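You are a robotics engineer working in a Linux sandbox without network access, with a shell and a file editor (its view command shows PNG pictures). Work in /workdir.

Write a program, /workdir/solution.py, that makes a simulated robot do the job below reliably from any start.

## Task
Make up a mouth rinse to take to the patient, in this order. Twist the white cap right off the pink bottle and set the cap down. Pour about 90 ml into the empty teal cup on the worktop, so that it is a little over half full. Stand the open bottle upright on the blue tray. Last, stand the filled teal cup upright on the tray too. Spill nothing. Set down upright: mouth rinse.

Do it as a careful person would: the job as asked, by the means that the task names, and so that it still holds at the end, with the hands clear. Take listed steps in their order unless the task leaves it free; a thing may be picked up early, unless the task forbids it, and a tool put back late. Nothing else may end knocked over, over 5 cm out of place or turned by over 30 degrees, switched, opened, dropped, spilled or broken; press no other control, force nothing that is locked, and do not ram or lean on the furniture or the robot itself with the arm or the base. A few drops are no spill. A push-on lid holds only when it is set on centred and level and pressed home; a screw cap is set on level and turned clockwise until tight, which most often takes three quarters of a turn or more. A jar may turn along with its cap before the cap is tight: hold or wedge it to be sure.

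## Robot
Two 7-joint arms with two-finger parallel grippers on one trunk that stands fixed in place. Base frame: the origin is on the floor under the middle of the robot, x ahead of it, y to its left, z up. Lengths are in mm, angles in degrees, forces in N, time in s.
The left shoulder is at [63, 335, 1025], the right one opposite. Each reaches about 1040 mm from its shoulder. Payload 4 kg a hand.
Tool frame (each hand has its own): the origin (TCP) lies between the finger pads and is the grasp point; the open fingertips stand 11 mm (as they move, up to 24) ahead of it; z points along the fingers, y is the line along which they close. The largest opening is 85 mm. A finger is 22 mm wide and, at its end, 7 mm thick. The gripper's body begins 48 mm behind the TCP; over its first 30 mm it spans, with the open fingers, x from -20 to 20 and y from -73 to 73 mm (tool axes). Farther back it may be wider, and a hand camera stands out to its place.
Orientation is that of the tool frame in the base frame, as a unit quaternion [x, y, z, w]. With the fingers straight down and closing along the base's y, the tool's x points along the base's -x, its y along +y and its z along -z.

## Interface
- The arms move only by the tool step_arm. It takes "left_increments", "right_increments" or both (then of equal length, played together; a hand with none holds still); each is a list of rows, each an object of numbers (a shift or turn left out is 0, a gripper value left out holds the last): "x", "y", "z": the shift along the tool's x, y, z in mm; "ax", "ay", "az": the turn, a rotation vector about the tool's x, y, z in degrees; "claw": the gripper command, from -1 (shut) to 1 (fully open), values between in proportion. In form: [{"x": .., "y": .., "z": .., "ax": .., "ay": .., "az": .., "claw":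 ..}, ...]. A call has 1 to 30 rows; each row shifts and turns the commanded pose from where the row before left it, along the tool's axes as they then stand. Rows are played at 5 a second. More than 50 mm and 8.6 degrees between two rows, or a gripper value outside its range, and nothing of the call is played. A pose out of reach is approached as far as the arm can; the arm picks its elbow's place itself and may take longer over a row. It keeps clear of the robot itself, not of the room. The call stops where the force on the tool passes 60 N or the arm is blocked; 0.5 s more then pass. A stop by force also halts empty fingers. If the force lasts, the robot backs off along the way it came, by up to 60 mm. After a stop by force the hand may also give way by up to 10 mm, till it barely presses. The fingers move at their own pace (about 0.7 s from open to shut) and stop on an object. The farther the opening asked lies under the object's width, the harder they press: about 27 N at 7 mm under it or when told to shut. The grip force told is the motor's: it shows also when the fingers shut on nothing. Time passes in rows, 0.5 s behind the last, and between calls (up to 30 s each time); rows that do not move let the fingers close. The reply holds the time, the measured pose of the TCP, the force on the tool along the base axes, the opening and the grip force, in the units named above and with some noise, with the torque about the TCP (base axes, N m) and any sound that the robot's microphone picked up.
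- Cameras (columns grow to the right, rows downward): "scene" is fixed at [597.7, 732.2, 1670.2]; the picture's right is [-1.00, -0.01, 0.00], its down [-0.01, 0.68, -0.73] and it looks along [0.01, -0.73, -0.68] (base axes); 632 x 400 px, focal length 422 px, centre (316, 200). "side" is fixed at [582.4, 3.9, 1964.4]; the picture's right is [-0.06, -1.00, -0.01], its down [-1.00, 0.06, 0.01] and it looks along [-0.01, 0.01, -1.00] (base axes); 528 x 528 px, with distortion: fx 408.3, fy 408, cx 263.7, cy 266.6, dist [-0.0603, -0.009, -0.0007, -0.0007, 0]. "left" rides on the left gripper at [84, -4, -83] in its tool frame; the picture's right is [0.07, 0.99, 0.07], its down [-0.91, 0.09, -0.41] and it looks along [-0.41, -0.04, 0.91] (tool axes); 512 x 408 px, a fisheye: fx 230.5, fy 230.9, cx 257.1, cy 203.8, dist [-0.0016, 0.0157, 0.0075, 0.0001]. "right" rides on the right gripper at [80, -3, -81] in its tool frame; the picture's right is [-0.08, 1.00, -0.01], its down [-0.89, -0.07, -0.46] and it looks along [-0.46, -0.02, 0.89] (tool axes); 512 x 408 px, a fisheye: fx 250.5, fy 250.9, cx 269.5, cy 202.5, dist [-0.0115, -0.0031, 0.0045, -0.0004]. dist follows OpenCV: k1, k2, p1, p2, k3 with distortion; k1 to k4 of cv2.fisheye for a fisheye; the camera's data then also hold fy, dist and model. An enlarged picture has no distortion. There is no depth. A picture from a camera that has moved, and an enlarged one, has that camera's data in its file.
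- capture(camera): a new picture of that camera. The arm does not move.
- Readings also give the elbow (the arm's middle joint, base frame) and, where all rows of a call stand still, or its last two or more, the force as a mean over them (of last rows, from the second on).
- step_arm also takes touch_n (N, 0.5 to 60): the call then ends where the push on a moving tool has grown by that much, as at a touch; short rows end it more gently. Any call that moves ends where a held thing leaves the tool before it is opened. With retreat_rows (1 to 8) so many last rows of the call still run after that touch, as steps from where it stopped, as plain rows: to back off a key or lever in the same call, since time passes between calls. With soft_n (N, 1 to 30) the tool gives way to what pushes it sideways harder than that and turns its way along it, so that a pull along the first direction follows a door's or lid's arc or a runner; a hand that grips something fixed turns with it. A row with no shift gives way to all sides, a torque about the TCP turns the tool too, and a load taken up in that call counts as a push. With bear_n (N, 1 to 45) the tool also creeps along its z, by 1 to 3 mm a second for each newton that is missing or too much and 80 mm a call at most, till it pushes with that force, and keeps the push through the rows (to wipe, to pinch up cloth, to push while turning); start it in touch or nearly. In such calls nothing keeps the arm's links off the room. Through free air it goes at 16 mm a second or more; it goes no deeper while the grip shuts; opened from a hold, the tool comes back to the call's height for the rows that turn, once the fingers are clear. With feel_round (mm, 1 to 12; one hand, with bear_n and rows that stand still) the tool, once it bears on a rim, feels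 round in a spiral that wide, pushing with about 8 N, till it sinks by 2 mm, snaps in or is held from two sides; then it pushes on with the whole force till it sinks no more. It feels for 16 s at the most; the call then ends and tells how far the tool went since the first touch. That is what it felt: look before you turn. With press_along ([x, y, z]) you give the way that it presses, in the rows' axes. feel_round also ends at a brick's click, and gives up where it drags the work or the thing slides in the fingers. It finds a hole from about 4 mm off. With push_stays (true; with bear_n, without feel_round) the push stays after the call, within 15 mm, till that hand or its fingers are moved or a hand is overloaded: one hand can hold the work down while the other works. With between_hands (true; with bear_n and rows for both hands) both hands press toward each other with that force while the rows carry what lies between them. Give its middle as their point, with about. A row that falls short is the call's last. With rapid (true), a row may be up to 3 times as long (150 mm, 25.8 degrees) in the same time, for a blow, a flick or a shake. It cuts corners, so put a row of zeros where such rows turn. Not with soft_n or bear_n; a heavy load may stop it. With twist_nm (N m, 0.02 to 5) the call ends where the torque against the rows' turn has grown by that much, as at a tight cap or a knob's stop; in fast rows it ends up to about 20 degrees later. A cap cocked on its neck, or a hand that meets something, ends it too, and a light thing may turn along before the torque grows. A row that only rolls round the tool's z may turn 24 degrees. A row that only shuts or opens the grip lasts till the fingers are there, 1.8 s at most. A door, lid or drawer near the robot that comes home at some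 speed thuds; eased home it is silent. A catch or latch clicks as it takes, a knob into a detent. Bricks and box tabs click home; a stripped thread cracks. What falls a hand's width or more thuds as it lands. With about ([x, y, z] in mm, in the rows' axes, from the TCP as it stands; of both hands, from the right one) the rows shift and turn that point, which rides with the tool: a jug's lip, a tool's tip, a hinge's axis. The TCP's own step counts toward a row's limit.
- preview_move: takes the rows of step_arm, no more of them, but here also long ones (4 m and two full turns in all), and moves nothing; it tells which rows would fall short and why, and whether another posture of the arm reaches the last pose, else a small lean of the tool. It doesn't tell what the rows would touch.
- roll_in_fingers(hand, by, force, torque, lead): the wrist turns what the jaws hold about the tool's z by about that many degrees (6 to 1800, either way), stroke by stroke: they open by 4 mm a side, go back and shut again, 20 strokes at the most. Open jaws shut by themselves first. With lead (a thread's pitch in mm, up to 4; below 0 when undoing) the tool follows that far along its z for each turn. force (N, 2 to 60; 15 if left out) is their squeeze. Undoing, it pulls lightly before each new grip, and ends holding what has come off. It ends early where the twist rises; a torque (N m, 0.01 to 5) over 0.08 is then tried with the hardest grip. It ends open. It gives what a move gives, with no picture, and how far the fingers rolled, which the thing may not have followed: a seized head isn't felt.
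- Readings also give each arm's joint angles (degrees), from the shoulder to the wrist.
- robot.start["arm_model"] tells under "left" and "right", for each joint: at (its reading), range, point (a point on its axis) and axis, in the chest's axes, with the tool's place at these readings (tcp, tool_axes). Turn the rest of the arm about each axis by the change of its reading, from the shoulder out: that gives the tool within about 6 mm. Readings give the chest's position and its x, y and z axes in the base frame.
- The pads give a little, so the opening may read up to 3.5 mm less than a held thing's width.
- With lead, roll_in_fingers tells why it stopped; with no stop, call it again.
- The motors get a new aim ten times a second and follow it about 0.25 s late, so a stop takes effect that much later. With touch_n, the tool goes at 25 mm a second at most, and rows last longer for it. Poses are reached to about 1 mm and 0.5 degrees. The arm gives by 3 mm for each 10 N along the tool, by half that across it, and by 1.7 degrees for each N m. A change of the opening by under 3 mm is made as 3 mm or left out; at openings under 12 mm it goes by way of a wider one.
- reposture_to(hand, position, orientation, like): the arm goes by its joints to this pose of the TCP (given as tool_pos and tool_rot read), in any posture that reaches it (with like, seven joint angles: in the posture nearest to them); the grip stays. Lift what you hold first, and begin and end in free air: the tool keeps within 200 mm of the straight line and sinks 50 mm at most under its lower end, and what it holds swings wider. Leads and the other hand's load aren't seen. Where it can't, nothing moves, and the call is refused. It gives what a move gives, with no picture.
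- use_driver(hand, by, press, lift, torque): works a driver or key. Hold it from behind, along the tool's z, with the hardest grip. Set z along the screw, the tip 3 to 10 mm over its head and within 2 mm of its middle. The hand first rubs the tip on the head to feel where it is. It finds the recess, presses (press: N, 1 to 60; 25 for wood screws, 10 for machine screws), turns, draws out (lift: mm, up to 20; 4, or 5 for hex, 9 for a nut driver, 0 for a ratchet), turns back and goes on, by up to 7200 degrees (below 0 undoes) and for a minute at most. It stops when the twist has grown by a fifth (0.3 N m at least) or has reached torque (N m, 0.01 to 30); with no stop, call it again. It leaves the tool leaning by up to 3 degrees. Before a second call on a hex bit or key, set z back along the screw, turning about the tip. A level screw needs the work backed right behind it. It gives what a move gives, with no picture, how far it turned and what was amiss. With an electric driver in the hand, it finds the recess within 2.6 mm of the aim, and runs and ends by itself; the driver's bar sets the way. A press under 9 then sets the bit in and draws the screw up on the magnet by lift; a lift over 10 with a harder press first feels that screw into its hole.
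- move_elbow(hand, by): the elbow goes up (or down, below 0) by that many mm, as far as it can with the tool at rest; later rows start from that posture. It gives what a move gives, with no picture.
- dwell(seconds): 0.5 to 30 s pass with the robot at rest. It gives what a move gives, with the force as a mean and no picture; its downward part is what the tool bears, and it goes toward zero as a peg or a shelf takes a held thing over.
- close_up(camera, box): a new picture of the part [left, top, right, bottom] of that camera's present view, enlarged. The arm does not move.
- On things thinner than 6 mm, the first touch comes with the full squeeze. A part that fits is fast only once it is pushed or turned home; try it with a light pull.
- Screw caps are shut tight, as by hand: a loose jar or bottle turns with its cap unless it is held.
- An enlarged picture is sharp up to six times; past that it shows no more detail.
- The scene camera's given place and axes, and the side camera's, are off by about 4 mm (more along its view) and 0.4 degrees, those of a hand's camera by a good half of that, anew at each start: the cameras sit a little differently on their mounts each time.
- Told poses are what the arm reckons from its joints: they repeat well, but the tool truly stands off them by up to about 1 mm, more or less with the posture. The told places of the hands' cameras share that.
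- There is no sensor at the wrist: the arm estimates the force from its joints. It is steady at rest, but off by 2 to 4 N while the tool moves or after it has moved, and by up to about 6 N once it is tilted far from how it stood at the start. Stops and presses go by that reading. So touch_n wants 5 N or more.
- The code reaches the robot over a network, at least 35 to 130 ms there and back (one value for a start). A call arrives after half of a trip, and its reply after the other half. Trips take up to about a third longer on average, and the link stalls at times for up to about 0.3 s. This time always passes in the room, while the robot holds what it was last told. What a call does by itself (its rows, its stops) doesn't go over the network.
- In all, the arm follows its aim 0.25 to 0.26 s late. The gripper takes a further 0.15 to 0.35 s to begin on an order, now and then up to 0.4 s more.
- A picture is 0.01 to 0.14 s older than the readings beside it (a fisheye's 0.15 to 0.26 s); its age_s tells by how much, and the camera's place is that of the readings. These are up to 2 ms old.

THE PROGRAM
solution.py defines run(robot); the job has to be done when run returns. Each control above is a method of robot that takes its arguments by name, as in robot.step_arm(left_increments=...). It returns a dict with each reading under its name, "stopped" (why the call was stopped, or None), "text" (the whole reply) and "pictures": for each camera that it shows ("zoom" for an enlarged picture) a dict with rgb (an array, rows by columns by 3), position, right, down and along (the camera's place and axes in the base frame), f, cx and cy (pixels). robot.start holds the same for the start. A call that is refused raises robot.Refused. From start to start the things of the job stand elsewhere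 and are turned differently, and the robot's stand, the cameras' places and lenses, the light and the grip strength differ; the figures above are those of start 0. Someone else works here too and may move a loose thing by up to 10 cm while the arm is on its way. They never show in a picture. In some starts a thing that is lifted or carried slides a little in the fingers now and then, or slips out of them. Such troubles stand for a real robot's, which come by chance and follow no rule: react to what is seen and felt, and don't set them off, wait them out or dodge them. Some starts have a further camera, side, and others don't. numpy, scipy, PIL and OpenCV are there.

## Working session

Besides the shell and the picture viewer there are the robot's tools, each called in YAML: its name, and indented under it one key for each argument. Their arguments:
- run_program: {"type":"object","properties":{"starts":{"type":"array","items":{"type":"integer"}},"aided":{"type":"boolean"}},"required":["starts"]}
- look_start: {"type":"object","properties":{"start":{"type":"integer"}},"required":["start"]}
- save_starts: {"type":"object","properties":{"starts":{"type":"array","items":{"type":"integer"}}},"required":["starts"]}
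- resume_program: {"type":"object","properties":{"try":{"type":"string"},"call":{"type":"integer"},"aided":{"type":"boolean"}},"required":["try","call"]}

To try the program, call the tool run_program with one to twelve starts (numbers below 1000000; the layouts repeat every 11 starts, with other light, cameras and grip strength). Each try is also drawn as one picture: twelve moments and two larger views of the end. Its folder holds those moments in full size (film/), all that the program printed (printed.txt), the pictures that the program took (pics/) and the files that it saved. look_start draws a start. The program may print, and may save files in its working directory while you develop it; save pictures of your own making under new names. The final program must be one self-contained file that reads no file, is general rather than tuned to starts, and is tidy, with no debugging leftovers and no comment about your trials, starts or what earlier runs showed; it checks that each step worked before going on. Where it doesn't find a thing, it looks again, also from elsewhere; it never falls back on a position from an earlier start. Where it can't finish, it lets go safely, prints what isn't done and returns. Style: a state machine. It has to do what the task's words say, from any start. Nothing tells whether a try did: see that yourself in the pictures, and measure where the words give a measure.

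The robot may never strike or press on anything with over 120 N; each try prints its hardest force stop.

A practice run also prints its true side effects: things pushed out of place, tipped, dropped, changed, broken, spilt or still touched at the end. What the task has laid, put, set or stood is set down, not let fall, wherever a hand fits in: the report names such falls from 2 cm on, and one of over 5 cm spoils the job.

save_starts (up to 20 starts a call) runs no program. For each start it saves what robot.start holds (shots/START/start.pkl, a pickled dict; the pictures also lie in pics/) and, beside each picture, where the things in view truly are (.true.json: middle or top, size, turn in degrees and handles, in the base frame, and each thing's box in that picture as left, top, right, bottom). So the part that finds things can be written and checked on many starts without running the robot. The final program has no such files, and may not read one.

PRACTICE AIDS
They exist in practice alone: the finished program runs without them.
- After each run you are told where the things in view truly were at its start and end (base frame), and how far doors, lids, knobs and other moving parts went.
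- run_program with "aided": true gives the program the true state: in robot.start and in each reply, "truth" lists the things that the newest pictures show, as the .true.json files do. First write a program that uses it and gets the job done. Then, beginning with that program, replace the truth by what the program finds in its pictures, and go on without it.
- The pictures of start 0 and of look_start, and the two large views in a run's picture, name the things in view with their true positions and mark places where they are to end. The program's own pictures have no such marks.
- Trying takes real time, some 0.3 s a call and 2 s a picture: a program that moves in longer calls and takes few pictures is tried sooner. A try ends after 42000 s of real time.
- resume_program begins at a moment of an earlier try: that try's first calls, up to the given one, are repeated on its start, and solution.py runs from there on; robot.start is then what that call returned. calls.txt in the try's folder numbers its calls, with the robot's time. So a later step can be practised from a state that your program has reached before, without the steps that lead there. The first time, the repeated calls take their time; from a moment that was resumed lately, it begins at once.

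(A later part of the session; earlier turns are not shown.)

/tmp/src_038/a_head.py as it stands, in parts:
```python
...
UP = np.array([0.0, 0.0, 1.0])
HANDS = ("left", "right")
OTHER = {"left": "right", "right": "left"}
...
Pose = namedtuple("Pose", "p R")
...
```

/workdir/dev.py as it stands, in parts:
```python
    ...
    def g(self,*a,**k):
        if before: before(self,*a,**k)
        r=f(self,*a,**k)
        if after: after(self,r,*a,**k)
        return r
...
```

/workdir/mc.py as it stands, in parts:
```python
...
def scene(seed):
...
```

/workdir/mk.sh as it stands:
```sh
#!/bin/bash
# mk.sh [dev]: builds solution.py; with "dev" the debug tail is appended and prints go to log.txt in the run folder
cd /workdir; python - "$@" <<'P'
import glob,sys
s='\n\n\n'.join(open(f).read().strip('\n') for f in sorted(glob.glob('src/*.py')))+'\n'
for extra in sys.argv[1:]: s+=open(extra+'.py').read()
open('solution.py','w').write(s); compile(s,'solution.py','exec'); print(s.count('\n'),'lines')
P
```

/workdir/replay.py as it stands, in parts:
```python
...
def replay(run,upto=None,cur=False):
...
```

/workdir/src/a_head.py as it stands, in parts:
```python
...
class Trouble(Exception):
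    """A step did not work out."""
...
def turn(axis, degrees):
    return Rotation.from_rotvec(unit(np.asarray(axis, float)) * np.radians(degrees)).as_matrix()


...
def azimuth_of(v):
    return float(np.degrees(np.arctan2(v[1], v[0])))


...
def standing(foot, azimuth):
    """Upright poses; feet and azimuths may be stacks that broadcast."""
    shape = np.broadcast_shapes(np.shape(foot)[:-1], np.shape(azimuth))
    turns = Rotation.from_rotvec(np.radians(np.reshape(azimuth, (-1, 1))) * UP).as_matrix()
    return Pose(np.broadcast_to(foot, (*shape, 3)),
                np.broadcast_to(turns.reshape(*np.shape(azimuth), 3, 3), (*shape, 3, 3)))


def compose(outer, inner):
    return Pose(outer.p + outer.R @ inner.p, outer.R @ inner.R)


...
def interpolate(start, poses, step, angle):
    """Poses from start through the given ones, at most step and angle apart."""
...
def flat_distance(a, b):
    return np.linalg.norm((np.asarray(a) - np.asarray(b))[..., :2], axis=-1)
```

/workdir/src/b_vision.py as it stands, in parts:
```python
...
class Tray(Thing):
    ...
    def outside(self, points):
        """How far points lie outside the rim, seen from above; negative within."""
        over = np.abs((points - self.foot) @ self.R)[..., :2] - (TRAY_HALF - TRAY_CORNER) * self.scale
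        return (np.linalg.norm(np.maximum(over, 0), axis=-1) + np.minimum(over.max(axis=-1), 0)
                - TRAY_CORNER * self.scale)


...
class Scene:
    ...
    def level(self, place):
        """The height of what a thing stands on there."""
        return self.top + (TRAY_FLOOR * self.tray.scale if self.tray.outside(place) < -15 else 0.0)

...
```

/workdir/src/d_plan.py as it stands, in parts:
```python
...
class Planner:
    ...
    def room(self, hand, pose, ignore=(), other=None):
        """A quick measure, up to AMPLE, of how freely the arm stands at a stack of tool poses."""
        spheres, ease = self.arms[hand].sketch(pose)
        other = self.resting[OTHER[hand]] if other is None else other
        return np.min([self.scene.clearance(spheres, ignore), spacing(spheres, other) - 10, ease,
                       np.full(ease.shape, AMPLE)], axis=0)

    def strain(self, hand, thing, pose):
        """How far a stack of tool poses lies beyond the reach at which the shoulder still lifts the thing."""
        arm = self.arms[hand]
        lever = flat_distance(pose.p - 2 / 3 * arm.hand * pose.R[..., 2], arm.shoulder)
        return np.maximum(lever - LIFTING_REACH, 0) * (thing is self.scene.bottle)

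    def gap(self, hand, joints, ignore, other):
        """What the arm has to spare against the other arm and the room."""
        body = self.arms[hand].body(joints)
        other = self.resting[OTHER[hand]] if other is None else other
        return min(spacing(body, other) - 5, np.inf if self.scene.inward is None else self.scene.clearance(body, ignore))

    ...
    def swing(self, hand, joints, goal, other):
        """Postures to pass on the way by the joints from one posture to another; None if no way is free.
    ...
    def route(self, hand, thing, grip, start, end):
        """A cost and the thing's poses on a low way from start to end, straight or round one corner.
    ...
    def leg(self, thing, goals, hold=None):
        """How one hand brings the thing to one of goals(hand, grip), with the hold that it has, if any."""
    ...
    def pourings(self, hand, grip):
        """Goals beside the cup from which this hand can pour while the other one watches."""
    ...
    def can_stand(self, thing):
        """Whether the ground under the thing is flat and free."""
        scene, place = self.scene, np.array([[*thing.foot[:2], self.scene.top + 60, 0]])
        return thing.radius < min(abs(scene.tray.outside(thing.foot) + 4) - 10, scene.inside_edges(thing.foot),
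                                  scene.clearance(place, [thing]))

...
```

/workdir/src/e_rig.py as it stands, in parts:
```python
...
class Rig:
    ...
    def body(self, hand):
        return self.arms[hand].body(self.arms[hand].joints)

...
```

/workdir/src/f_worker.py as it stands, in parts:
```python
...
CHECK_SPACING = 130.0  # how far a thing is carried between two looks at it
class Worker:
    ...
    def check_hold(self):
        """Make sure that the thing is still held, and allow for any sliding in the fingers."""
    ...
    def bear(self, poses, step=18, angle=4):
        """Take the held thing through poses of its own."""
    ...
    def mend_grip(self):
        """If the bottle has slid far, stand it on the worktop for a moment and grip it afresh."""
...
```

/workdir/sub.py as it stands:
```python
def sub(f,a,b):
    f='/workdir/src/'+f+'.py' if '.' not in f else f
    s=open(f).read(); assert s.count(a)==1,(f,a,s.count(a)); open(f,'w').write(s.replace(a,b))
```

```bash
cd /workdir && cat > e2.py <<'E'
from sub import sub
sub('f_worker','''CHECK_SPACING = 130.0  # how far a thing is carried between two looks at it


''','')
sub('d_plan','''HOVER, BACK_OFF = 300.0, 80.0
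''','''CHECK_SPACING, RIM_SPACING = 130.0, 28.0  # how far a thing is carried between two looks at it; at the tray's rim
HOVER, BACK_OFF = 300.0, 80.0
''')
sub('d_plan','''    def viable(self, hand, thing, goal):''','''    def checkpoints(self, thing, route):
        """Where on a route to look at the thing: often at the rim, where a slipped bottle would shove the tray."""
        points = route[:1]
        for end in interpolate(route[0], route[1:], CHECK_SPACING, 90):
            for pose, after in itertools.pairwise(interpolate(points[-1], [end], RIM_SPACING, 90)):
                if thing is self.scene.bottle and min(abs(self.scene.tray.outside(p) + 4) for p in (pose.p, after.p)) < thing.radius + 4:
                    points.append(pose)
            points.append(end)
        return points

    def viable(self, hand, thing, goal):''')
sub('f_worker','''        """If the bottle has slid far, stand it on the worktop for a moment and grip it afresh."""''','''        """If the bottle has slid far, stand it down for a moment and grip it afresh."""''')
sub('f_worker','''        place = standing(np.array([*thing.foot[:2], self.scene.top]), azimuth_of(thing.R[:, 0]))
        fresh = compose(place, self.first_grip)
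        if (self.scene.tray.outside(place.p) > 0 and self.planner.can_stand(thing)
                and self.planner.room(hand, fresh, [thing]) > 0 and self.planner.strain(hand, thing, fresh) < 15):
''','''        place = self.scene.grounded(thing)
        fresh, landed = compose(place, self.first_grip), thing.foot[2] < place.p[2] + 5
        if ((landed or self.scene.tray.outside(place.p) > 0 and self.planner.can_stand(thing))
                and self.planner.room(hand, fresh, [thing]) > 0 and self.planner.strain(hand, thing, fresh) < 15):
''')
sub('f_worker','''        place = standing(np.array([*thing.foot[:2], self.scene.level(thing.foot)]), azimuth_of(thing.R[:, 0]))
        self.bear(''','''        place = self.scene.grounded(thing)
        self.bear(''')
sub('f_worker','''        thing.foot = np.array([*thing.foot[:2], self.scene.level(thing.foot)])
        thing.R = turn(UP, azimuth_of(thing.R[:, 0]))
''','''        thing.foot, thing.R = self.scene.grounded(thing)
''')
sub('f_worker','''        thing.foot, self.aloft = np.array(place.p), False''','''        thing.foot, self.aloft = place.p, False''')
sub('b_vision','''    def rough(self, views):''','''    def grounded(self, thing):
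        """The thing's pose if it stood upright on what is under it."""
        return Pose(np.array([*thing.foot[:2], self.level(thing.foot)]), turn(UP, azimuth_of(thing.R[:, 0])))

    def rough(self, views):''')
sub('f_worker','''            for pose in [lifted, *interpolate(lifted, leg.route[1:], CHECK_SPACING, 90)]:
                self.bear([pose], 8 if pose is lifted else 18)
                self.check_hold()
                self.mend_grip()
                if thing.foot[2] < pose.p[2] - 3:
                    self.bear([pose], 8)
''','''            for pose in self.planner.checkpoints(thing, [lifted, *leg.route[1:]]):
                self.bring(thing, pose)
''')
sub('f_worker','''    def carry(self, thing, leg):''','''    def bring(self, thing, pose):
        """Get the held thing to a pose, lifting it again whenever it is seen to have sunk in the fingers."""
        for _ in range(6):
            self.bear([pose], 18 if flat_distance(thing.foot, pose.p) > 15 else 8)
            self.check_hold()
            self.mend_grip()
            if thing.foot[2] > pose.p[2] - 4:
                return
        raise Trouble(f"the {thing.name} does not stay up")

    def carry(self, thing, leg):''')
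E
python e2.py; ./mk.sh dev; cat tp.py; (python mc.py 0 44 > mc_a.txt &  python mc.py 44 88 > mc_b.txt; wait); cat mc_a.txt mc_b.txt | grep -c True;  cat mc_a.txt mc_b.txt | grep -v True | cut -c1-400
```

```text
1905 lines
import sys,time,pickle,os
exec(open('tv.py').read().split("if __name__")[0])
exec(open('src/c_arm.py').read()+open('src/d_plan.py').read())
def fmt(p): return '(%d,%d|%d)'%(p.p[0],p.p[1],azimuth_of(p.R[:,0]))
def sim(sc,start,log):
    arms={h:Arm(h,start) for h in HANDS}; P=Planner(sc,arms); st={'hold':None}
    def do(thing,leg,tag):
        hold=st['hold']; a=arms[leg.hand]
        poses=([] if hold else P.way_in(compose(leg.start,leg.grip)))+[compose(p,leg.grip) for p in leg.route]+leg.goal.tail[:1]
        a.joints=P.follow(leg.hand,leg.joints,poses,[thing])[-1]
        log.append('%s:%s h%d %s>%s%s L%d s%d'%(tag,leg.hand[0],leg.grip.p[2],'' if hold else fmt(leg.start),fmt(leg.route[1])+'>' if len(leg.route)>2 else '',fmt(leg.goal.pose),leg.route[0].p[2]-sc.top+.5 if leg.route else 0,leg.goal.score))
        thing.foot,thing.R=np.array(leg.goal.pose.p),leg.goal.pose.R; st['hold']=Hold(leg.hand,thing,leg.grip)
    def deliver(thing,goals,tag):
        leg=st['hold'] and P.leg(thing,goals,st['hold'])
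        if not leg and not P.reaches(thing,goals): log.append('UNREACH '+tag); return None
        if not leg and st['hold']:
            if thing.foot[2]>sc.level(thing.foot)+3 or not P.leg(thing,goals):
                l=P.relay(thing,lambda:P.leg(thing,goals),st['hold'])
                if not l: log.append('NO putdown'); return None
                do(thing,l,'down')
            st['hold']=None
        leg=leg or P.leg(thing,goals)
        if not leg:
            l=P.relay(thing,lambda:P.leg(thing,goals))
            if not l: log.append('NO '+tag); return None
            do(thing,l,'relay'); st['hold']=None; leg=P.leg(thing,goals)
        do(thing,leg,tag); return leg
    leg=deliver(sc.bottle,P.stations,'station')
    if not leg: return False
    hb=arms[leg.hand].body(arms[leg.hand].joints); v=P.uncapping(OTHER[leg.hand],hb)
    if not v: log.append('NO uncap'); return False
    w=P.cap_way(v.hand,v.joints,v.poses[1],hb); sc.cap=w[1].p; log.append('cap'+fmt(w[1]))
    leg=deliver(sc.bottle,P.pourings,'pour')
    if not leg:
        st['hold']=None; l=P.relay(sc.cup,lambda:P.reaches(sc.bottle,P.pourings))
        if not l: return False
        do(sc.cup,l,'movecup'); st['hold']=None; leg=deliver(sc.bottle,P.pourings,'pour')
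        if not leg: return False
    v=P.watch(leg.hand,leg.grip,leg.goal.tail,P.follow(leg.hand,arms[leg.hand].joints,leg.goal.tail,[sc.bottle]))
    if not v: log.append('NO watch'); return False
    p=v.poses[1]; log.append('watch(%d,%d,%d|%d)'%(*p.p[:2],p.p[2]-sc.top,azimuth_of(p.R[:,2])))
    if not deliver(sc.bottle,P.bottle_places,'btray'): return False
    st['hold']=None
    return bool(deliver(sc.cup,P.cup_places,'ctray'))
if __name__=='__main__':
    for s in map(int,sys.argv[1:]) if sys.argv[1:] else (0,1,2,3,4,5,6,7,8,10,20):
        sc,full,D=build(s); log=[]; t0=time.time(); ok=sim(sc,D['start'],log); print(s,ok,'%.0fs'%(time.time()-t0),' | '.join(log),flush=True)
88
```

```bash
cd /workdir; cat mc_a.txt mc_b.txt | grep -c movecup; cat mc_a.txt mc_b.txt | awk '{print $4}' | sort -n | tail -3; cat mc_a.txt mc_b.txt | grep -o "watch([^)]*)" | awk -F'[,|]' '{print $3}' | sort -n | awk '{a[int($1/30)*30]++} END{for(k in a) print k,a[k]}' | sort -n; cat > t30.py <<'E'
from replay import *
job,ns=replay('044_start30',113,cur=True); globals().update({k:v for k,v in ns.items() if not k.startswith('__')})
P=job.planner
print([(g.score.round(),g.pose.p.round(),round(azimuth_of(g.pose.R[:,0])),P.viable('left',job.scene.bottle,g)) for g in P.pourings('left',job.hold.grip)])
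job,ns=replay('044_start30',136,cur=True); P=job.planner
for h in HANDS: print(h,P.gap(h,job.rig.arms[h].joints,(),job.rig.body(OTHER[h])),P.swing(h,job.rig.arms[h].joints,P.rest_joints[h],job.rig.body(OTHER[h])))
job,ns=replay('044_start30',133,cur=True); P=job.planner
for h in HANDS: print(h,P.gap(h,job.rig.arms[h].joints,(),job.rig.body(OTHER[h])),P.swing(h,job.rig.arms[h].joints,P.rest_joints[h],job.rig.body(OTHER[h])))
job,ns=replay('044_start25',176)
vs=[v for v in ns['views'] if v.camera=='right' and v.call>162]; print([(v.call,v.file[-12:]) for v in vs])
cv2.imwrite('o.png',np.hstack([cv2.resize(cv2.imread(v.file),(330,330)) for v in vs[:4]]))
E
python t30.py
```

```text
1
13s
13s
21s
150 79
210 1
300 7
360 1
[(np.float64(-2.0), array([823., 618., 889.]), 40, True), (np.float64(-22.0), array([841., 631., 889.]), 30, True)]
POUR: the cup does not show under the bottle
left -18.44110959129794 None
right -18.44110959129794 []
POUR: the cup does not show under the bottle
left -7.985347587073761 None
right 47.51287598073273 []
[(164, '183_zoom.png'), (166, '185_zoom.png'), (168, '187_zoom.png'), (172, '192_zoom.png'), (174, '194_zoom.png'), (176, '196_zoom.png')]
```

View /workdir/o.png

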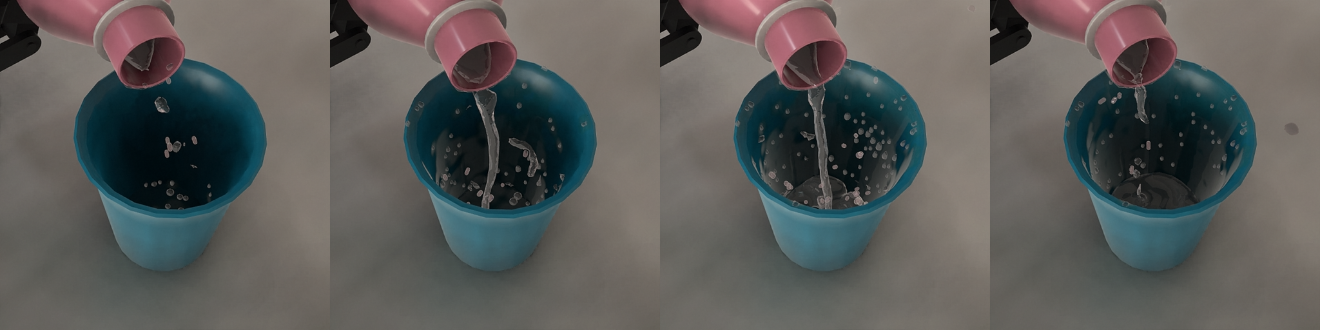

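run_program:
  starts: [25,30,36,37,38,39,40,41,42,43]
  aided: true

```text
start 25: the program ran to its end; ended at 273 s after 269 calls; force stops 0; side effects: none; picture: runs/045_start25/film.png
truly, at the start (base frame, mm): mouth rinse bottle middle [661.0, -2.0, 935.0], turned 46.0 degrees; rinse cup middle [743.0, -354.0, 882.0], turned 27.0 degrees; instrument tray middle [775.0, 349.0, 851.0], turned -126.0 degrees; lid middle [661.0, -2.0, 1023.0], turned 116.0 degrees
truly, at the end (base frame, mm): mouth rinse bottle middle [819.0, 386.0, 939.0], turned 115.0 degrees; rinse cup middle [725.0, 306.0, 886.0], turned 58.0 degrees; instrument tray middle [775.0, 349.0, 851.0], turned -126.0 degrees; lid middle [599.0, -289.0, 850.0], turned -92.0 degrees
truly, parts that move: surgical motor test button slides from 0 (shut) to 3 (open) mm: -0 at the start, -0 to -0 on the way, -0 at the end; exam trolley top drawer slides from 0 (shut) to 305 (open) mm: 0 at the start, 0 to 0 on the way, 0 at the end; deep cabinet top drawer slides from 0 (shut) to 354 (open) mm: 0 at the start, 0 to 0 on the way, 0 at the end; exam trolley fourth drawer slides from 0 (shut) to 305 (open) mm: 0 at the start, 0 to 0 on the way, 0 at the end; exam trolley third drawer slides from 0 (shut) to 305 (open) mm: 0 at the start, 0 to 0 on the way, 0 at the end
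Done, with 97 ml in the cup.

start 30: the program ran to its end; ended at 415 s after 362 calls; force stops 0; side effects: none; picture: runs/045_start30/film.png
truly, at the start (base frame, mm): mouth rinse bottle middle [716.0, 443.0, 978.0], turned 135.0 degrees; rinse cup middle [903.0, 519.0, 923.0], turned 157.0 degrees; instrument tray middle [550.0, 604.0, 891.0], turned -100.0 degrees; lid middle [716.0, 443.0, 1070.0], turned -145.0 degrees
truly, at the end (base frame, mm): mouth rinse bottle middle [573.0, 664.0, 982.0], turned 175.0 degrees; rinse cup middle [524.0, 549.0, 927.0], turned -168.0 degrees; instrument tray middle [550.0, 604.0, 891.0], turned -100.0 degrees; lid middle [393.0, 643.0, 890.0], turned 74.0 degrees
truly, parts that move: surgical motor test button slides from 0 (shut) to 3 (open) mm: -0 at the start, -0 to -0 on the way, -0 at the end; deep cabinet top drawer slides from 0 (shut) to 368 (open) mm: 0 at the start, 0 to 0 on the way, 0 at the end; exam trolley top drawer slides from 0 (shut) to 317 (open) mm: 0 at the start, 0 to 0 on the way, 0 at the end; exam trolley fourth drawer slides from 0 (shut) to 317 (open) mm: 0 at the start, 0 to 0 on the way, 0 at the end
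CUP_TO_TRAY: the cup has slipped
Done, with 93 ml in the cup.

start 36: the program ran to its end; ended at 264 s after 266 calls; force stops 0; side effects: none; picture: runs/045_start36/film.png
truly, at the start (base frame, mm): mouth rinse bottle middle [661.0, -2.0, 935.0], turned 46.0 degrees; rinse cup middle [743.0, -354.0, 882.0], turned 27.0 degrees; instrument tray middle [774.0, 350.0, 851.0], turned -126.0 degrees; lid middle [661.0, -2.0, 1023.0], turned 116.0 degrees
truly, at the end (base frame, mm): mouth rinse bottle middle [822.0, 390.0, 939.0], turned 117.0 degrees; rinse cup middle [726.0, 311.0, 886.0], turned 60.0 degrees; instrument tray middle [774.0, 350.0, 851.0], turned -126.0 degrees; lid middle [599.0, -291.0, 850.0], turned -90.0 degrees
truly, parts that move: surgical motor test button slides from 0 (shut) to 3 (open) mm: -0 at the start, -0 to -0 on the way, -0 at the end; surgical motor power switch turns from -25 (shut) to 25 (open) degrees: -25 at the start, -25 to -25 on the way, -25 at the end; deep cabinet top drawer slides from 0 (shut) to 354 (open) mm: 0 at the start, 0 to 0 on the way, 0 at the end; exam trolley top drawer slides from 0 (shut) to 305 (open) mm: 0 at the start, 0 to 0 on the way, 0 at the end
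Done, with 85 ml in the cup.

start 37: the program ran to its end; ended at 254 s after 264 calls; force stops 0; side effects: none; picture: runs/045_start37/film.png
truly, at the start (base frame, mm): mouth rinse bottle middle [862.0, -215.0, 948.0], turned 83.0 degrees; rinse cup middle [752.0, -54.0, 895.0], turned 117.0 degrees; instrument tray middle [770.0, 378.0, 863.0], turned -156.0 degrees
truly, at the end (base frame, mm): mouth rinse bottle middle [831.0, 391.0, 952.0], turned 103.0 degrees; rinse cup middle [708.0, 342.0, 899.0], turned 146.0 degrees; instrument tray middle [770.0, 378.0, 863.0], turned -156.0 degrees
truly, parts that move: surgical motor test button slides from 0 (shut) to 3 (open) mm: -0 at the start, -0 to -0 on the way, -0 at the end; deep cabinet top drawer slides from 0 (shut) to 360 (open) mm: 0 at the start, 0 to 0 on the way, 0 at the end; exam trolley top drawer slides from 0 (shut) to 310 (open) mm: 0 at the start, 0 to 0 on the way, 0 at the end
Done, with 92 ml in the cup.

start 38: the program ran to its end; ended at 290 s after 266 calls; force stops 0; side effects: none; picture: runs/045_start38/film.png
truly, at the start (base frame, mm): mouth rinse bottle middle [926.0, -125.0, 958.0], turned 10.0 degrees; rinse cup middle [646.0, -153.0, 904.0], turned 153.0 degrees; instrument tray middle [726.0, 196.0, 873.0], turned -66.0 degrees
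truly, at the end (base frame, mm): mouth rinse bottle middle [714.0, 257.0, 962.0], turned 22.0 degrees; rinse cup middle [733.0, 134.0, 908.0], turned 141.0 degrees; instrument tray middle [726.0, 196.0, 873.0], turned -66.0 degrees; lid middle [599.0, -530.0, 872.0], turned 154.0 degrees
truly, parts that move: surgical motor test button slides from 0 (shut) to 3 (open) mm: -0 at the start, -0 to -0 on the way, -0 at the end; deep cabinet top drawer slides from 0 (shut) to 360 (open) mm: 0 at the start, 0 to 0 on the way, 0 at the end; exam trolley top drawer slides from 0 (shut) to 310 (open) mm: 0 at the start, 0 to 0 on the way, 0 at the end; exam trolley fourth drawer slides from 0 (shut) to 310 (open) mm: 0 at the start, 0 to 0 on the way, 0 at the end
Done, with 95 ml in the cup.

start 39: the program ran to its end; ended at 333 s after 331 calls; force stops 0; side effects: none; picture: runs/045_start39/film.png
truly, at the start (base frame, mm): mouth rinse bottle middle [972.0, -37.0, 947.0], turned -137.0 degrees; rinse cup middle [842.0, -40.0, 894.0], turned 106.0 degrees; instrument tray middle [829.0, 194.0, 862.0], turned -137.0 degrees
truly, at the end (base frame, mm): mouth rinse bottle middle [883.0, 226.0, 951.0], turned -115.0 degrees; rinse cup middle [795.0, 142.0, 898.0], turned 116.0 degrees; instrument tray middle [829.0, 194.0, 862.0], turned -137.0 degrees
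truly, parts that move: surgical motor test button slides from 0 (shut) to 3 (open) mm: -0 at the start, -0 to -0 on the way, -0 at the end; deep cabinet top drawer slides from 0 (shut) to 360 (open) mm: 0 at the start, 0 to 0 on the way, 0 at the end; exam trolley top drawer slides from 0 (shut) to 310 (open) mm: 0 at the start, 0 to 0 on the way, 0 at the end; exam trolley fourth drawer slides from 0 (shut) to 310 (open) mm: 0 at the start, 0 to 0 on the way, 0 at the end
STAND_BOTTLE: the bottle has slipped
Letting go: the bottle has slipped
Done, with 91 ml in the cup.

start 40: the program ran to its end; ended at 304 s after 295 calls; force stops 0; side effects: none; picture: runs/045_start40/film.png
truly, at the start (base frame, mm): mouth rinse bottle middle [897.0, -260.0, 931.0], turned -33.0 degrees; rinse cup middle [650.0, -203.0, 879.0], turned 170.0 degrees; instrument tray middle [854.0, 320.0, 848.0], turned 79.0 degrees
truly, at the end (base frame, mm): mouth rinse bottle middle [872.0, 241.0, 935.0], turned -35.0 degrees; rinse cup middle [847.0, 363.0, 882.0], turned -139.0 degrees; instrument tray middle [854.0, 320.0, 848.0], turned 79.0 degrees
truly, parts that move: surgical motor test button slides from 0 (shut) to 3 (open) mm: -0 at the start, -0 to -0 on the way, -0 at the end; surgical motor power switch turns from -25 (shut) to 25 (open) degrees: -25 at the start, -25 to -25 on the way, -25 at the end; deep cabinet top drawer slides from 0 (shut) to 351 (open) mm: 0 at the start, 0 to 0 on the way, 0 at the end; exam trolley top drawer slides from 0 (shut) to 302 (open) mm: 0 at the start, 0 to 0 on the way, 0 at the end; exam trolley fourth drawer slides from 0 (shut) to 302 (open) mm: 0 at the start, 0 to 0 on the way, 0 at the end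; exam trolley third drawer slides from 0 (shut) to 302 (open) mm: 0 at the start, 0 to 0 on the way, 0 at the end
Done, with 92 ml in the cup.

start 41: the program ran to its end; ended at 313 s after 284 calls; force stops 0; side effects: none; picture: runs/045_start41/film.png
truly, at the start (base frame, mm): mouth rinse bottle middle [716.0, 443.0, 978.0], turned 135.0 degrees; rinse cup middle [903.0, 519.0, 923.0], turned 157.0 degrees; instrument tray middle [550.0, 604.0, 891.0], turned -100.0 degrees; lid middle [716.0, 443.0, 1070.0], turned -145.0 degrees
truly, at the end (base frame, mm): mouth rinse bottle middle [575.0, 662.0, 982.0], turned 106.0 degrees; rinse cup middle [553.0, 536.0, 927.0], turned -153.0 degrees; instrument tray middle [550.0, 604.0, 891.0], turned -100.0 degrees; lid middle [390.0, 640.0, 890.0], turned 73.0 degrees
truly, parts that move: surgical motor test button slides from 0 (shut) to 3 (open) mm: -0 at the start, -0 to -0 on the way, -0 at the end; exam trolley top drawer slides from 0 (shut) to 317 (open) mm: 0 at the start, 0 to 0 on the way, 0 at the end; exam trolley fourth drawer slides from 0 (shut) to 317 (open) mm: 0 at the start, 0 to 0 on the way, 0 at the end; exam trolley third drawer slides from 0 (shut) to 317 (open) mm: 0 at the start, 0 to 0 on the way, 0 at the end; deep cabinet top drawer slides from 0 (shut) to 368 (open) mm: 0 at the start, 0 to 0 on the way, 0 at the end
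Done, with 92 ml in the cup.

start 42: the program ran to its end; ended at 269 s after 266 calls; force stops 0; side effects: none; picture: runs/045_start42/film.png
truly, at the start (base frame, mm): mouth rinse bottle middle [756.0, -6.0, 954.0], turned -51.0 degrees; rinse cup middle [743.0, -335.0, 900.0], turned 34.0 degrees; instrument tray middle [777.0, 395.0, 869.0], turned -26.0 degrees; lid middle [756.0, -6.0, 1043.0], turned -51.0 degrees
truly, at the end (base frame, mm): mouth rinse bottle middle [824.0, 355.0, 958.0], turned -15.0 degrees; rinse cup middle [710.0, 409.0, 904.0], turned 64.0 degrees; instrument tray middle [777.0, 395.0, 869.0], turned -26.0 degrees; lid middle [630.0, -471.0, 868.0], turned 89.0 degrees
truly, parts that move: surgical motor test button slides from 0 (shut) to 3 (open) mm: -0 at the start, -0 to -0 on the way, -0 at the end; deep cabinet top drawer slides from 0 (shut) to 360 (open) mm: 0 at the start, 0 to 0 on the way, 0 at the end
Done, with 87 ml in the cup.

start 43: the program ran to its end; ended at 279 s after 268 calls; force stops 0; side effects: none; picture: runs/045_start43/film.png
truly, at the start (base frame, mm): mouth rinse bottle middle [911.0, 14.0, 943.0], turned -70.0 degrees; rinse cup middle [727.0, -7.0, 890.0], turned -75.0 degrees; instrument tray middle [660.0, 464.0, 859.0], turned -180.0 degrees
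truly, at the end (base frame, mm): mouth rinse bottle middle [720.0, 451.0, 947.0], turned -16.0 degrees; rinse cup middle [592.0, 439.0, 894.0], turned -47.0 degrees; instrument tray middle [660.0, 464.0, 859.0], turned -180.0 degrees
truly, parts that move: surgical motor test button slides from 0 (shut) to 3 (open) mm: -0 at the start, -0 to -0 on the way, -0 at the end; surgical motor power switch turns from -25 (shut) to 25 (open) degrees: -25 at the start, -25 to -25 on the way, -25 at the end; deep cabinet top drawer slides from 0 (shut) to 354 (open) mm: 0 at the start, 0 to 0 on the way, 0 at the end; exam trolley top drawer slides from 0 (shut) to 305 (open) mm: 0 at the start, 0 to 0 on the way, 0 at the end; exam trolley fourth drawer slides from 0 (shut) to 305 (open) mm: 0 at the start, 0 to 0 on the way, 0 at the end; exam trolley third drawer slides from 0 (shut) to 305 (open) mm: 0 at the start, 0 to 0 on the way, 0 at the end
Done, with 86 ml in the cup.
```

```bash
cd /workdir; grep -n "cup_to_tray" -A45 runs/045_start30/log.txt | cut -c1-200 | head -60; echo; head -40 runs/045_start39/log.txt | cut -c1-200; grep -h " pour " runs/045*/log.txt | cut -c1-200
```

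```text
69:[321.1 #296] == cup_to_tray
70-[321.1 #299]  leg cup left h29 (903,521,908|10) (555,541,908|60) > (555,541,883|60)
71-[330.4 #303]  loc cup [903.5 520.7 879. ] s1.037 le:0.81  err [0.5 1.7] foot -3.0 top -1.4 tilt 0
72-[333.4 #305]  loc cup [903.8 520.4 878.9] s1.038 le:0.82  err [0.8 1.4] foot -3.1 top -1.5 tilt 0
73-[336.0 #307]   seen [-9.9  0.  29.7] p28.0 sh0.86 had [-10.   0.  29.] p28.0 w 84.8 0.0  believed-true [0.8 1.7] z -2.6 tilt 0
74-[341.4 #310]   seen [-20.3  -0.   64. ] p28.0 sh0.45 had [-10.    0.   45.7] p28.0 w 56.4 1.1  believed-true [ 6.  -0.1] z 13.1 tilt 14
75-[349.5 #314]   seen [-8.7  0.  46. ] p28.0 sh0.64 had [-10.    0.   45.7] p28.0 w 53.2 1.3  believed-true [15.1  1.6] z -2.4 tilt 17
76-[350.9 #316]   seen [-8.7  0.  45.7] p28.0 sh0.56 had [-8.7  0.  46. ] p28.0 w 53.2 1.0  believed-true [13.6  0.6] z -3.0 tilt 17
77-[353.2 #318]   seen [-13.4   0.   51.8] p28.0 sh0.44 had [-8.7  0.  46. ] p28.0 w 53.2 1.3  believed-true [12.6  5.1] z -1.4 tilt 18
78-[354.4 #320]   seen [-13.9   0.   52.5] p28.0 sh0.41 had [-13.4   0.   51.8] p28.0 w 53.2 1.0  believed-true [17.7  6.9] z -7.0 tilt 18
79-[356.7 #322]   seen None sh0.38 had [-13.4   0.   51.8] p28.0 w 53.2 0.9  believed-true [13.6 11.6] z -6.6 tilt 18
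80-[356.7 #323]   seen [-16.7   0.   55.1] p28.0 sh0.40 had [-13.4   0.   51.8] p28.0 w 53.2 0.9  believed-true [13.6 11.6] z -6.6 tilt 18
81-[369.8 #329]  loc cup [664.3 499.8 878.9] s1.038 le:0.82  err [-0.7  0.8] foot -3.1 top -1.4 tilt 0
82:[377.9 #331] == cup_to_tray
83-[377.9 #334]  leg cup left h29 (664,500,908|-10) (525,547,908|-10) > (525,547,883|-10)
84-[384.0 #338]  loc cup [665.  499.2 879. ] s1.039 le:0.85  err [0.  0.2] foot -3.0 top -1.3 tilt 0
85-[386.8 #340]  loc cup [665.  498.8 879.2] s1.038 le:0.72  err [ 0.  -0.2] foot -2.8 top -1.1 tilt 0
86-[389.4 #342]   seen [-9.  -0.  29.8] p28.0 sh0.88 had [-10.    0.   29.1] p28.0 w 85.2 0.1  believed-true [ 0.9 -0.6] z -2.5 tilt 0
87-[394.8 #345]   seen [-11.2  -0.   41.8] p28.0 sh0.87 had [-10.    0.   45.7] p28.0 w 56.4 1.6  believed-true [ 0.6 -1.9] z -5.5 tilt 2
88-[395.9 #347]   seen [-11.5  -0.   41.8] p28.0 sh0.90 had [-11.2  -0.   41.8] p28.0 w 56.4 0.5  believed-true [ 1.5 -1.9] z -1.2 tilt 1
89-[397.9 #349]   seen [-11.8  -0.   42.3] p28.0 sh0.94 had [-11.2  -0.   41.8] p28.0 w 56.4 0.5  believed-true [ 1.  -1.1] z -0.4 tilt 2
90-[399.9 #351]   seen [-12.2  -0.   42.9] p28.0 sh0.92 had [-11.2  -0.   41.8] p28.0 w 56.8 0.7  believed-true [ 1.4 -1.1] z 0.2 tilt 2
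91-[409.9 #358]  loc cup [524.1 548.9 883.3] s1.038 le:0.75  err [ 0.1 -0.1] foot -2.7 top -1.0 tilt 0
92-[409.9 #358] == inspect
93-[414.5 #361]  loc bottle [573.5 664.6 883.3] s1.028 sc:0.58  err [0.5 0.6] foot -2.7 top -1.5 tilt 0
94-[414.5 #362]  loc cup [523.6 548.9 883.5] s1.038 sc:0.92  err [-0.4 -0.1] foot -2.5 top -0.9 tilt 0
95-[414.5 #362] end cpu 18

[  0.0 #0] == survey
[ 12.9 #12]  loc tray [829.2 192.9 851.2] s1.012 sc:0.82 si:0.85 le:0.81 ri:0.93  err [ 0.2 -1.1] foot -1.8 top -1.6 tilt 0
[ 12.9 #16]  loc bottle [971.3 -35.7 851.6] s1.013 sc:0.75 si:0.68 le:0.97 ri:0.91  err [-0.7  1.3] foot -1.4 top 1.1 tilt 0
[ 12.9 #20]  loc cup [841.4 -38.  852.3] s1.014 sc:0.84 si:0.84 le:0.98 ri:0.97  err [-0.6  2. ] foot -0.7 top -0.0 tilt 0
[ 22.4 #26] == stand_bottle
[ 22.4 #29]  leg bottle right h109 (932,-48,866|40) (920,-220,866|35) (630,10,866|30) > (630,10,852|30)
[ 35.4 #35]  loc bottle [970.6 -34.7 852.4] s1.012 ri:0.47  err [-1.4  2.3] foot -0.6 top 1.6 tilt 0
[ 37.4 #37]  loc bottle [969.6 -34.7 851.9] s1.011 ri:0.66  err [-2.4  2.3] foot -1.1 top 0.9 tilt 0
[ 39.7 #39]   seen [ -1.2   0.  110.9] p25.0 sh0.60 had [  0.    0.  109.3] p25.0 w 85.2 0.1  believed-true [-2.   3.5] z -1.8 tilt 0
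[ 43.6 #43]   seen None sh0.34 had [  0.    0.  109.3] p25.0 w 69.3 51.1 le:0.2/0.85  believed-true [2.5 2.9] z 15.3 tilt 0
[ 43.6 #45]   seen None sh0.38 had [  0.    0.  109.3] p25.0 w 69.3 51.1 le:0.0/0.82  believed-true [2.5 2.9] z 15.3 tilt 0
[ 45.5 #46]   touch True dz 16.4 [0.3, 1.0, 0.1]
[ 49.9 #49]  loc bottle [926.9 -45.4 851.9] s1.011 ri:0.49  err [-0.1  4.6] foot -1.1 top 0.9 tilt 0
[ 54.4 #51] == stand_bottle
[ 54.4 #54]  leg bottle right h109 (927,-45,866|40) (920,-220,866|35) (630,10,866|30) > (630,10,852|30)
[ 65.2 #58]  loc bottle [926.6 -45.2 851.9] s1.011 ri:0.52  err [-0.4  4.8] foot -1.1 top 0.9 tilt 0
[ 67.3 #60]  loc bottle [926.1 -46.5 850.4] s1.011 ri:0.70  err [-0.9  3.5] foot -2.6 top -0.5 tilt 0
[ 69.6 #62]   seen [ -1.    0.  110.5] p25.0 sh0.59 had [  0.    0.  109.1] p25.0 w 85.2 0.1  believed-true [-1.2  3.8] z -2.5 tilt 0
[ 73.3 #66]   seen [ -0.8  -0.  109.9] p25.0 sh0.56 had [  0.    0.  109.1] p25.0 w 68.7 61.3 le:-0.3/0.87  believed-true [-0.3  1. ] z -1.2 tilt 1
[ 75.2 #69]   seen [ -0.7  -0.  109.6] p25.0 sh0.57 had [  0.    0.  109.1] p25.0 w 68.7 61.4 le:-0.5/0.61  believed-true [0.  0.3] z -1.7 tilt 1
[ 77.0 #72]   seen [ -1.1  -0.  109.6] p25.0 sh0.56 had [  0.    0.  109.1] p25.0 w 68.7 61.6 le:-0.8/0.96  believed-true [ 0.2 -0.2] z -2.0 tilt 0
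[ 80.1 #75]   seen [ -1.   -0.  109.7] p25.0 sh0.55 had [  0.    0.  109.1] p25.0 w 68.7 61.3 le:-1.2/0.93  believed-true [0.3 1.1] z -1.9 tilt 0
[ 82.4 #78]   seen [ -1.2  -0.  110.4] p25.0 sh0.55 had [  0.    0.  109.1] p25.0 w 68.7 61.9 le:-1.0/0.89  believed-true [0.6 1. ] z -1.2 tilt 1
[ 84.7 #81]   seen [ -1.   -0.  110.3] p25.0 sh0.55 had [  0.    0.  109.1] p25.0 w 68.7 61.0 le:-0.7/0.86  believed-true [-0.3  0.7] z -1.0 tilt 1
[ 88.1 #85]   touch True dz 1.2 [0.4, 0.3, -0.7]
[ 92.6 #88]  loc bottle [630.6  13.1 850.4] s1.012 ri:0.49  err [0.6 3.1] foot -2.6 top -0.5 tilt 0
[ 92.6 #88]  leg bottle left h80 (631,13,864|-50) (630,-170,864|-40) > (630,-170,850|-40)
[110.7 #94]  loc bottle [630.2  11.1 850.2] s1.013 le:0.49  err [0.2 1.1] foot -2.8 top -0.4 tilt 0
[113.2 #96]  loc bottle [629.5  10.3 851.9] s1.012 le:0.91  err [-0.5  0.3] foot -1.1 top 1.1 tilt 0
[115.5 #98]   seen [ 0.9  0.  80.9] p10.0 sh0.92 had [ 0.   0.  80.9] p10.0 w 85.2 0.0  believed-true [ 0.6 -0.6] z -1.4 tilt 0
[118.4 #102]   seen [-0.5 -0.  81.6] p10.0 sh0.93 had [ 0.   0.  80.9] p10.0 w 68.7 61.7 ri:0.2/0.91  believed-true [ 0.5 -1.1] z -0.5 tilt 0
[120.3 #105]   seen [ 1.  -0.  81.7] p10.0 sh0.92 had [ 0.   0.  80.9] p10.0 w 68.4 58.3 ri:0.8/0.88  believed-true [ 1.2 -1.5] z -0.5 tilt 1
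[122.6 #108]   seen [ 1.2 -0.  81.8] p10.0 sh0.94 had [ 0.   0.  80.9] p10.0 w 68.4 57.5 ri:0.8/0.87  believed-true [ 1.8 -1.3] z 0.1 tilt 1
[126.1 #112]   touch True dz 0.9 [0.7, 0.9, 2.6]
[126.1 #112] == uncap
[164.0 #119] STOP roll_in_fingers it has come off its thread and is still held
[164.0 #119] roll ['fingers rolled: -350.0', 'strokes: 3', 'stopped: it has come off its thread and is still held'] [[-1.2, 0.3, 0.0], [-0.6, -0.9, -1.7]]
[173.2 #123] == lay_cap
[180.6 #126]   touch True dz 2.1 [0.7, 0.7, -0.2]
[193.3 #135]  cap [ 660. -350.  876.] [662.0, -351.0, 861.0] [None, array([ 660.02329303, -343.8379531 ,  851.91068701]), array([ 662.02329303, -346.8379531 ,  851.91068701])]
[173.0 #182]  pour 87.6:0 88.9:2 90.3:27 91.4:42 91.8:54 92.4:65 93.7:75 79.4:97
[243.8 #231]  pour 90.5:0 91.9:43 92.4:62 78.6:80 80.2:80 81.1:80 83.3:80 84.2:80 86.3:80 87.2:80 89.1:80 90.4:80 92.1:82 77.9:93
[168.3 #181]  pour 86.2:0 87.2:8 89.0:2 90.6:20 92.1:37 92.4:55 92.8:70 78.8:85
[177.9 #195]  pour 87.7:0 88.9:7 90.6:29 90.9:36 92.1:50 92.9:64 93.2:74 79.9:92
[201.3 #194]  pour 87.6:0 89.1:32 89.5:23 90.7:37 92.1:50 92.8:64 94.0:80 80.4:95
[258.1 #267]  pour 87.7:0 89.2:22 89.6:27 90.6:32 92.3:43 93.3:63 93.7:78 80.1:91
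[202.9 #207]  pour 87.5:0 89.5:16 89.8:26 91.2:35 92.3:51 93.1:64 93.5:75 80.1:92
[232.9 #220]  pour 90.3:0 92.0:45 92.5:61 78.7:80 79.6:80 81.4:80 82.9:80 84.5:80 85.9:80 87.5:80 88.5:80 90.8:78 91.8:83 78.2:92
[174.7 #184]  pour 86.0:0 87.5:17 88.8:9 90.4:25 91.5:40 92.6:55 92.6:71 79.7:87
[187.8 #196]  pour 86.0:0 87.8:21 88.3:14 90.3:20 91.2:31 92.9:49 93.5:67 79.2:86
```

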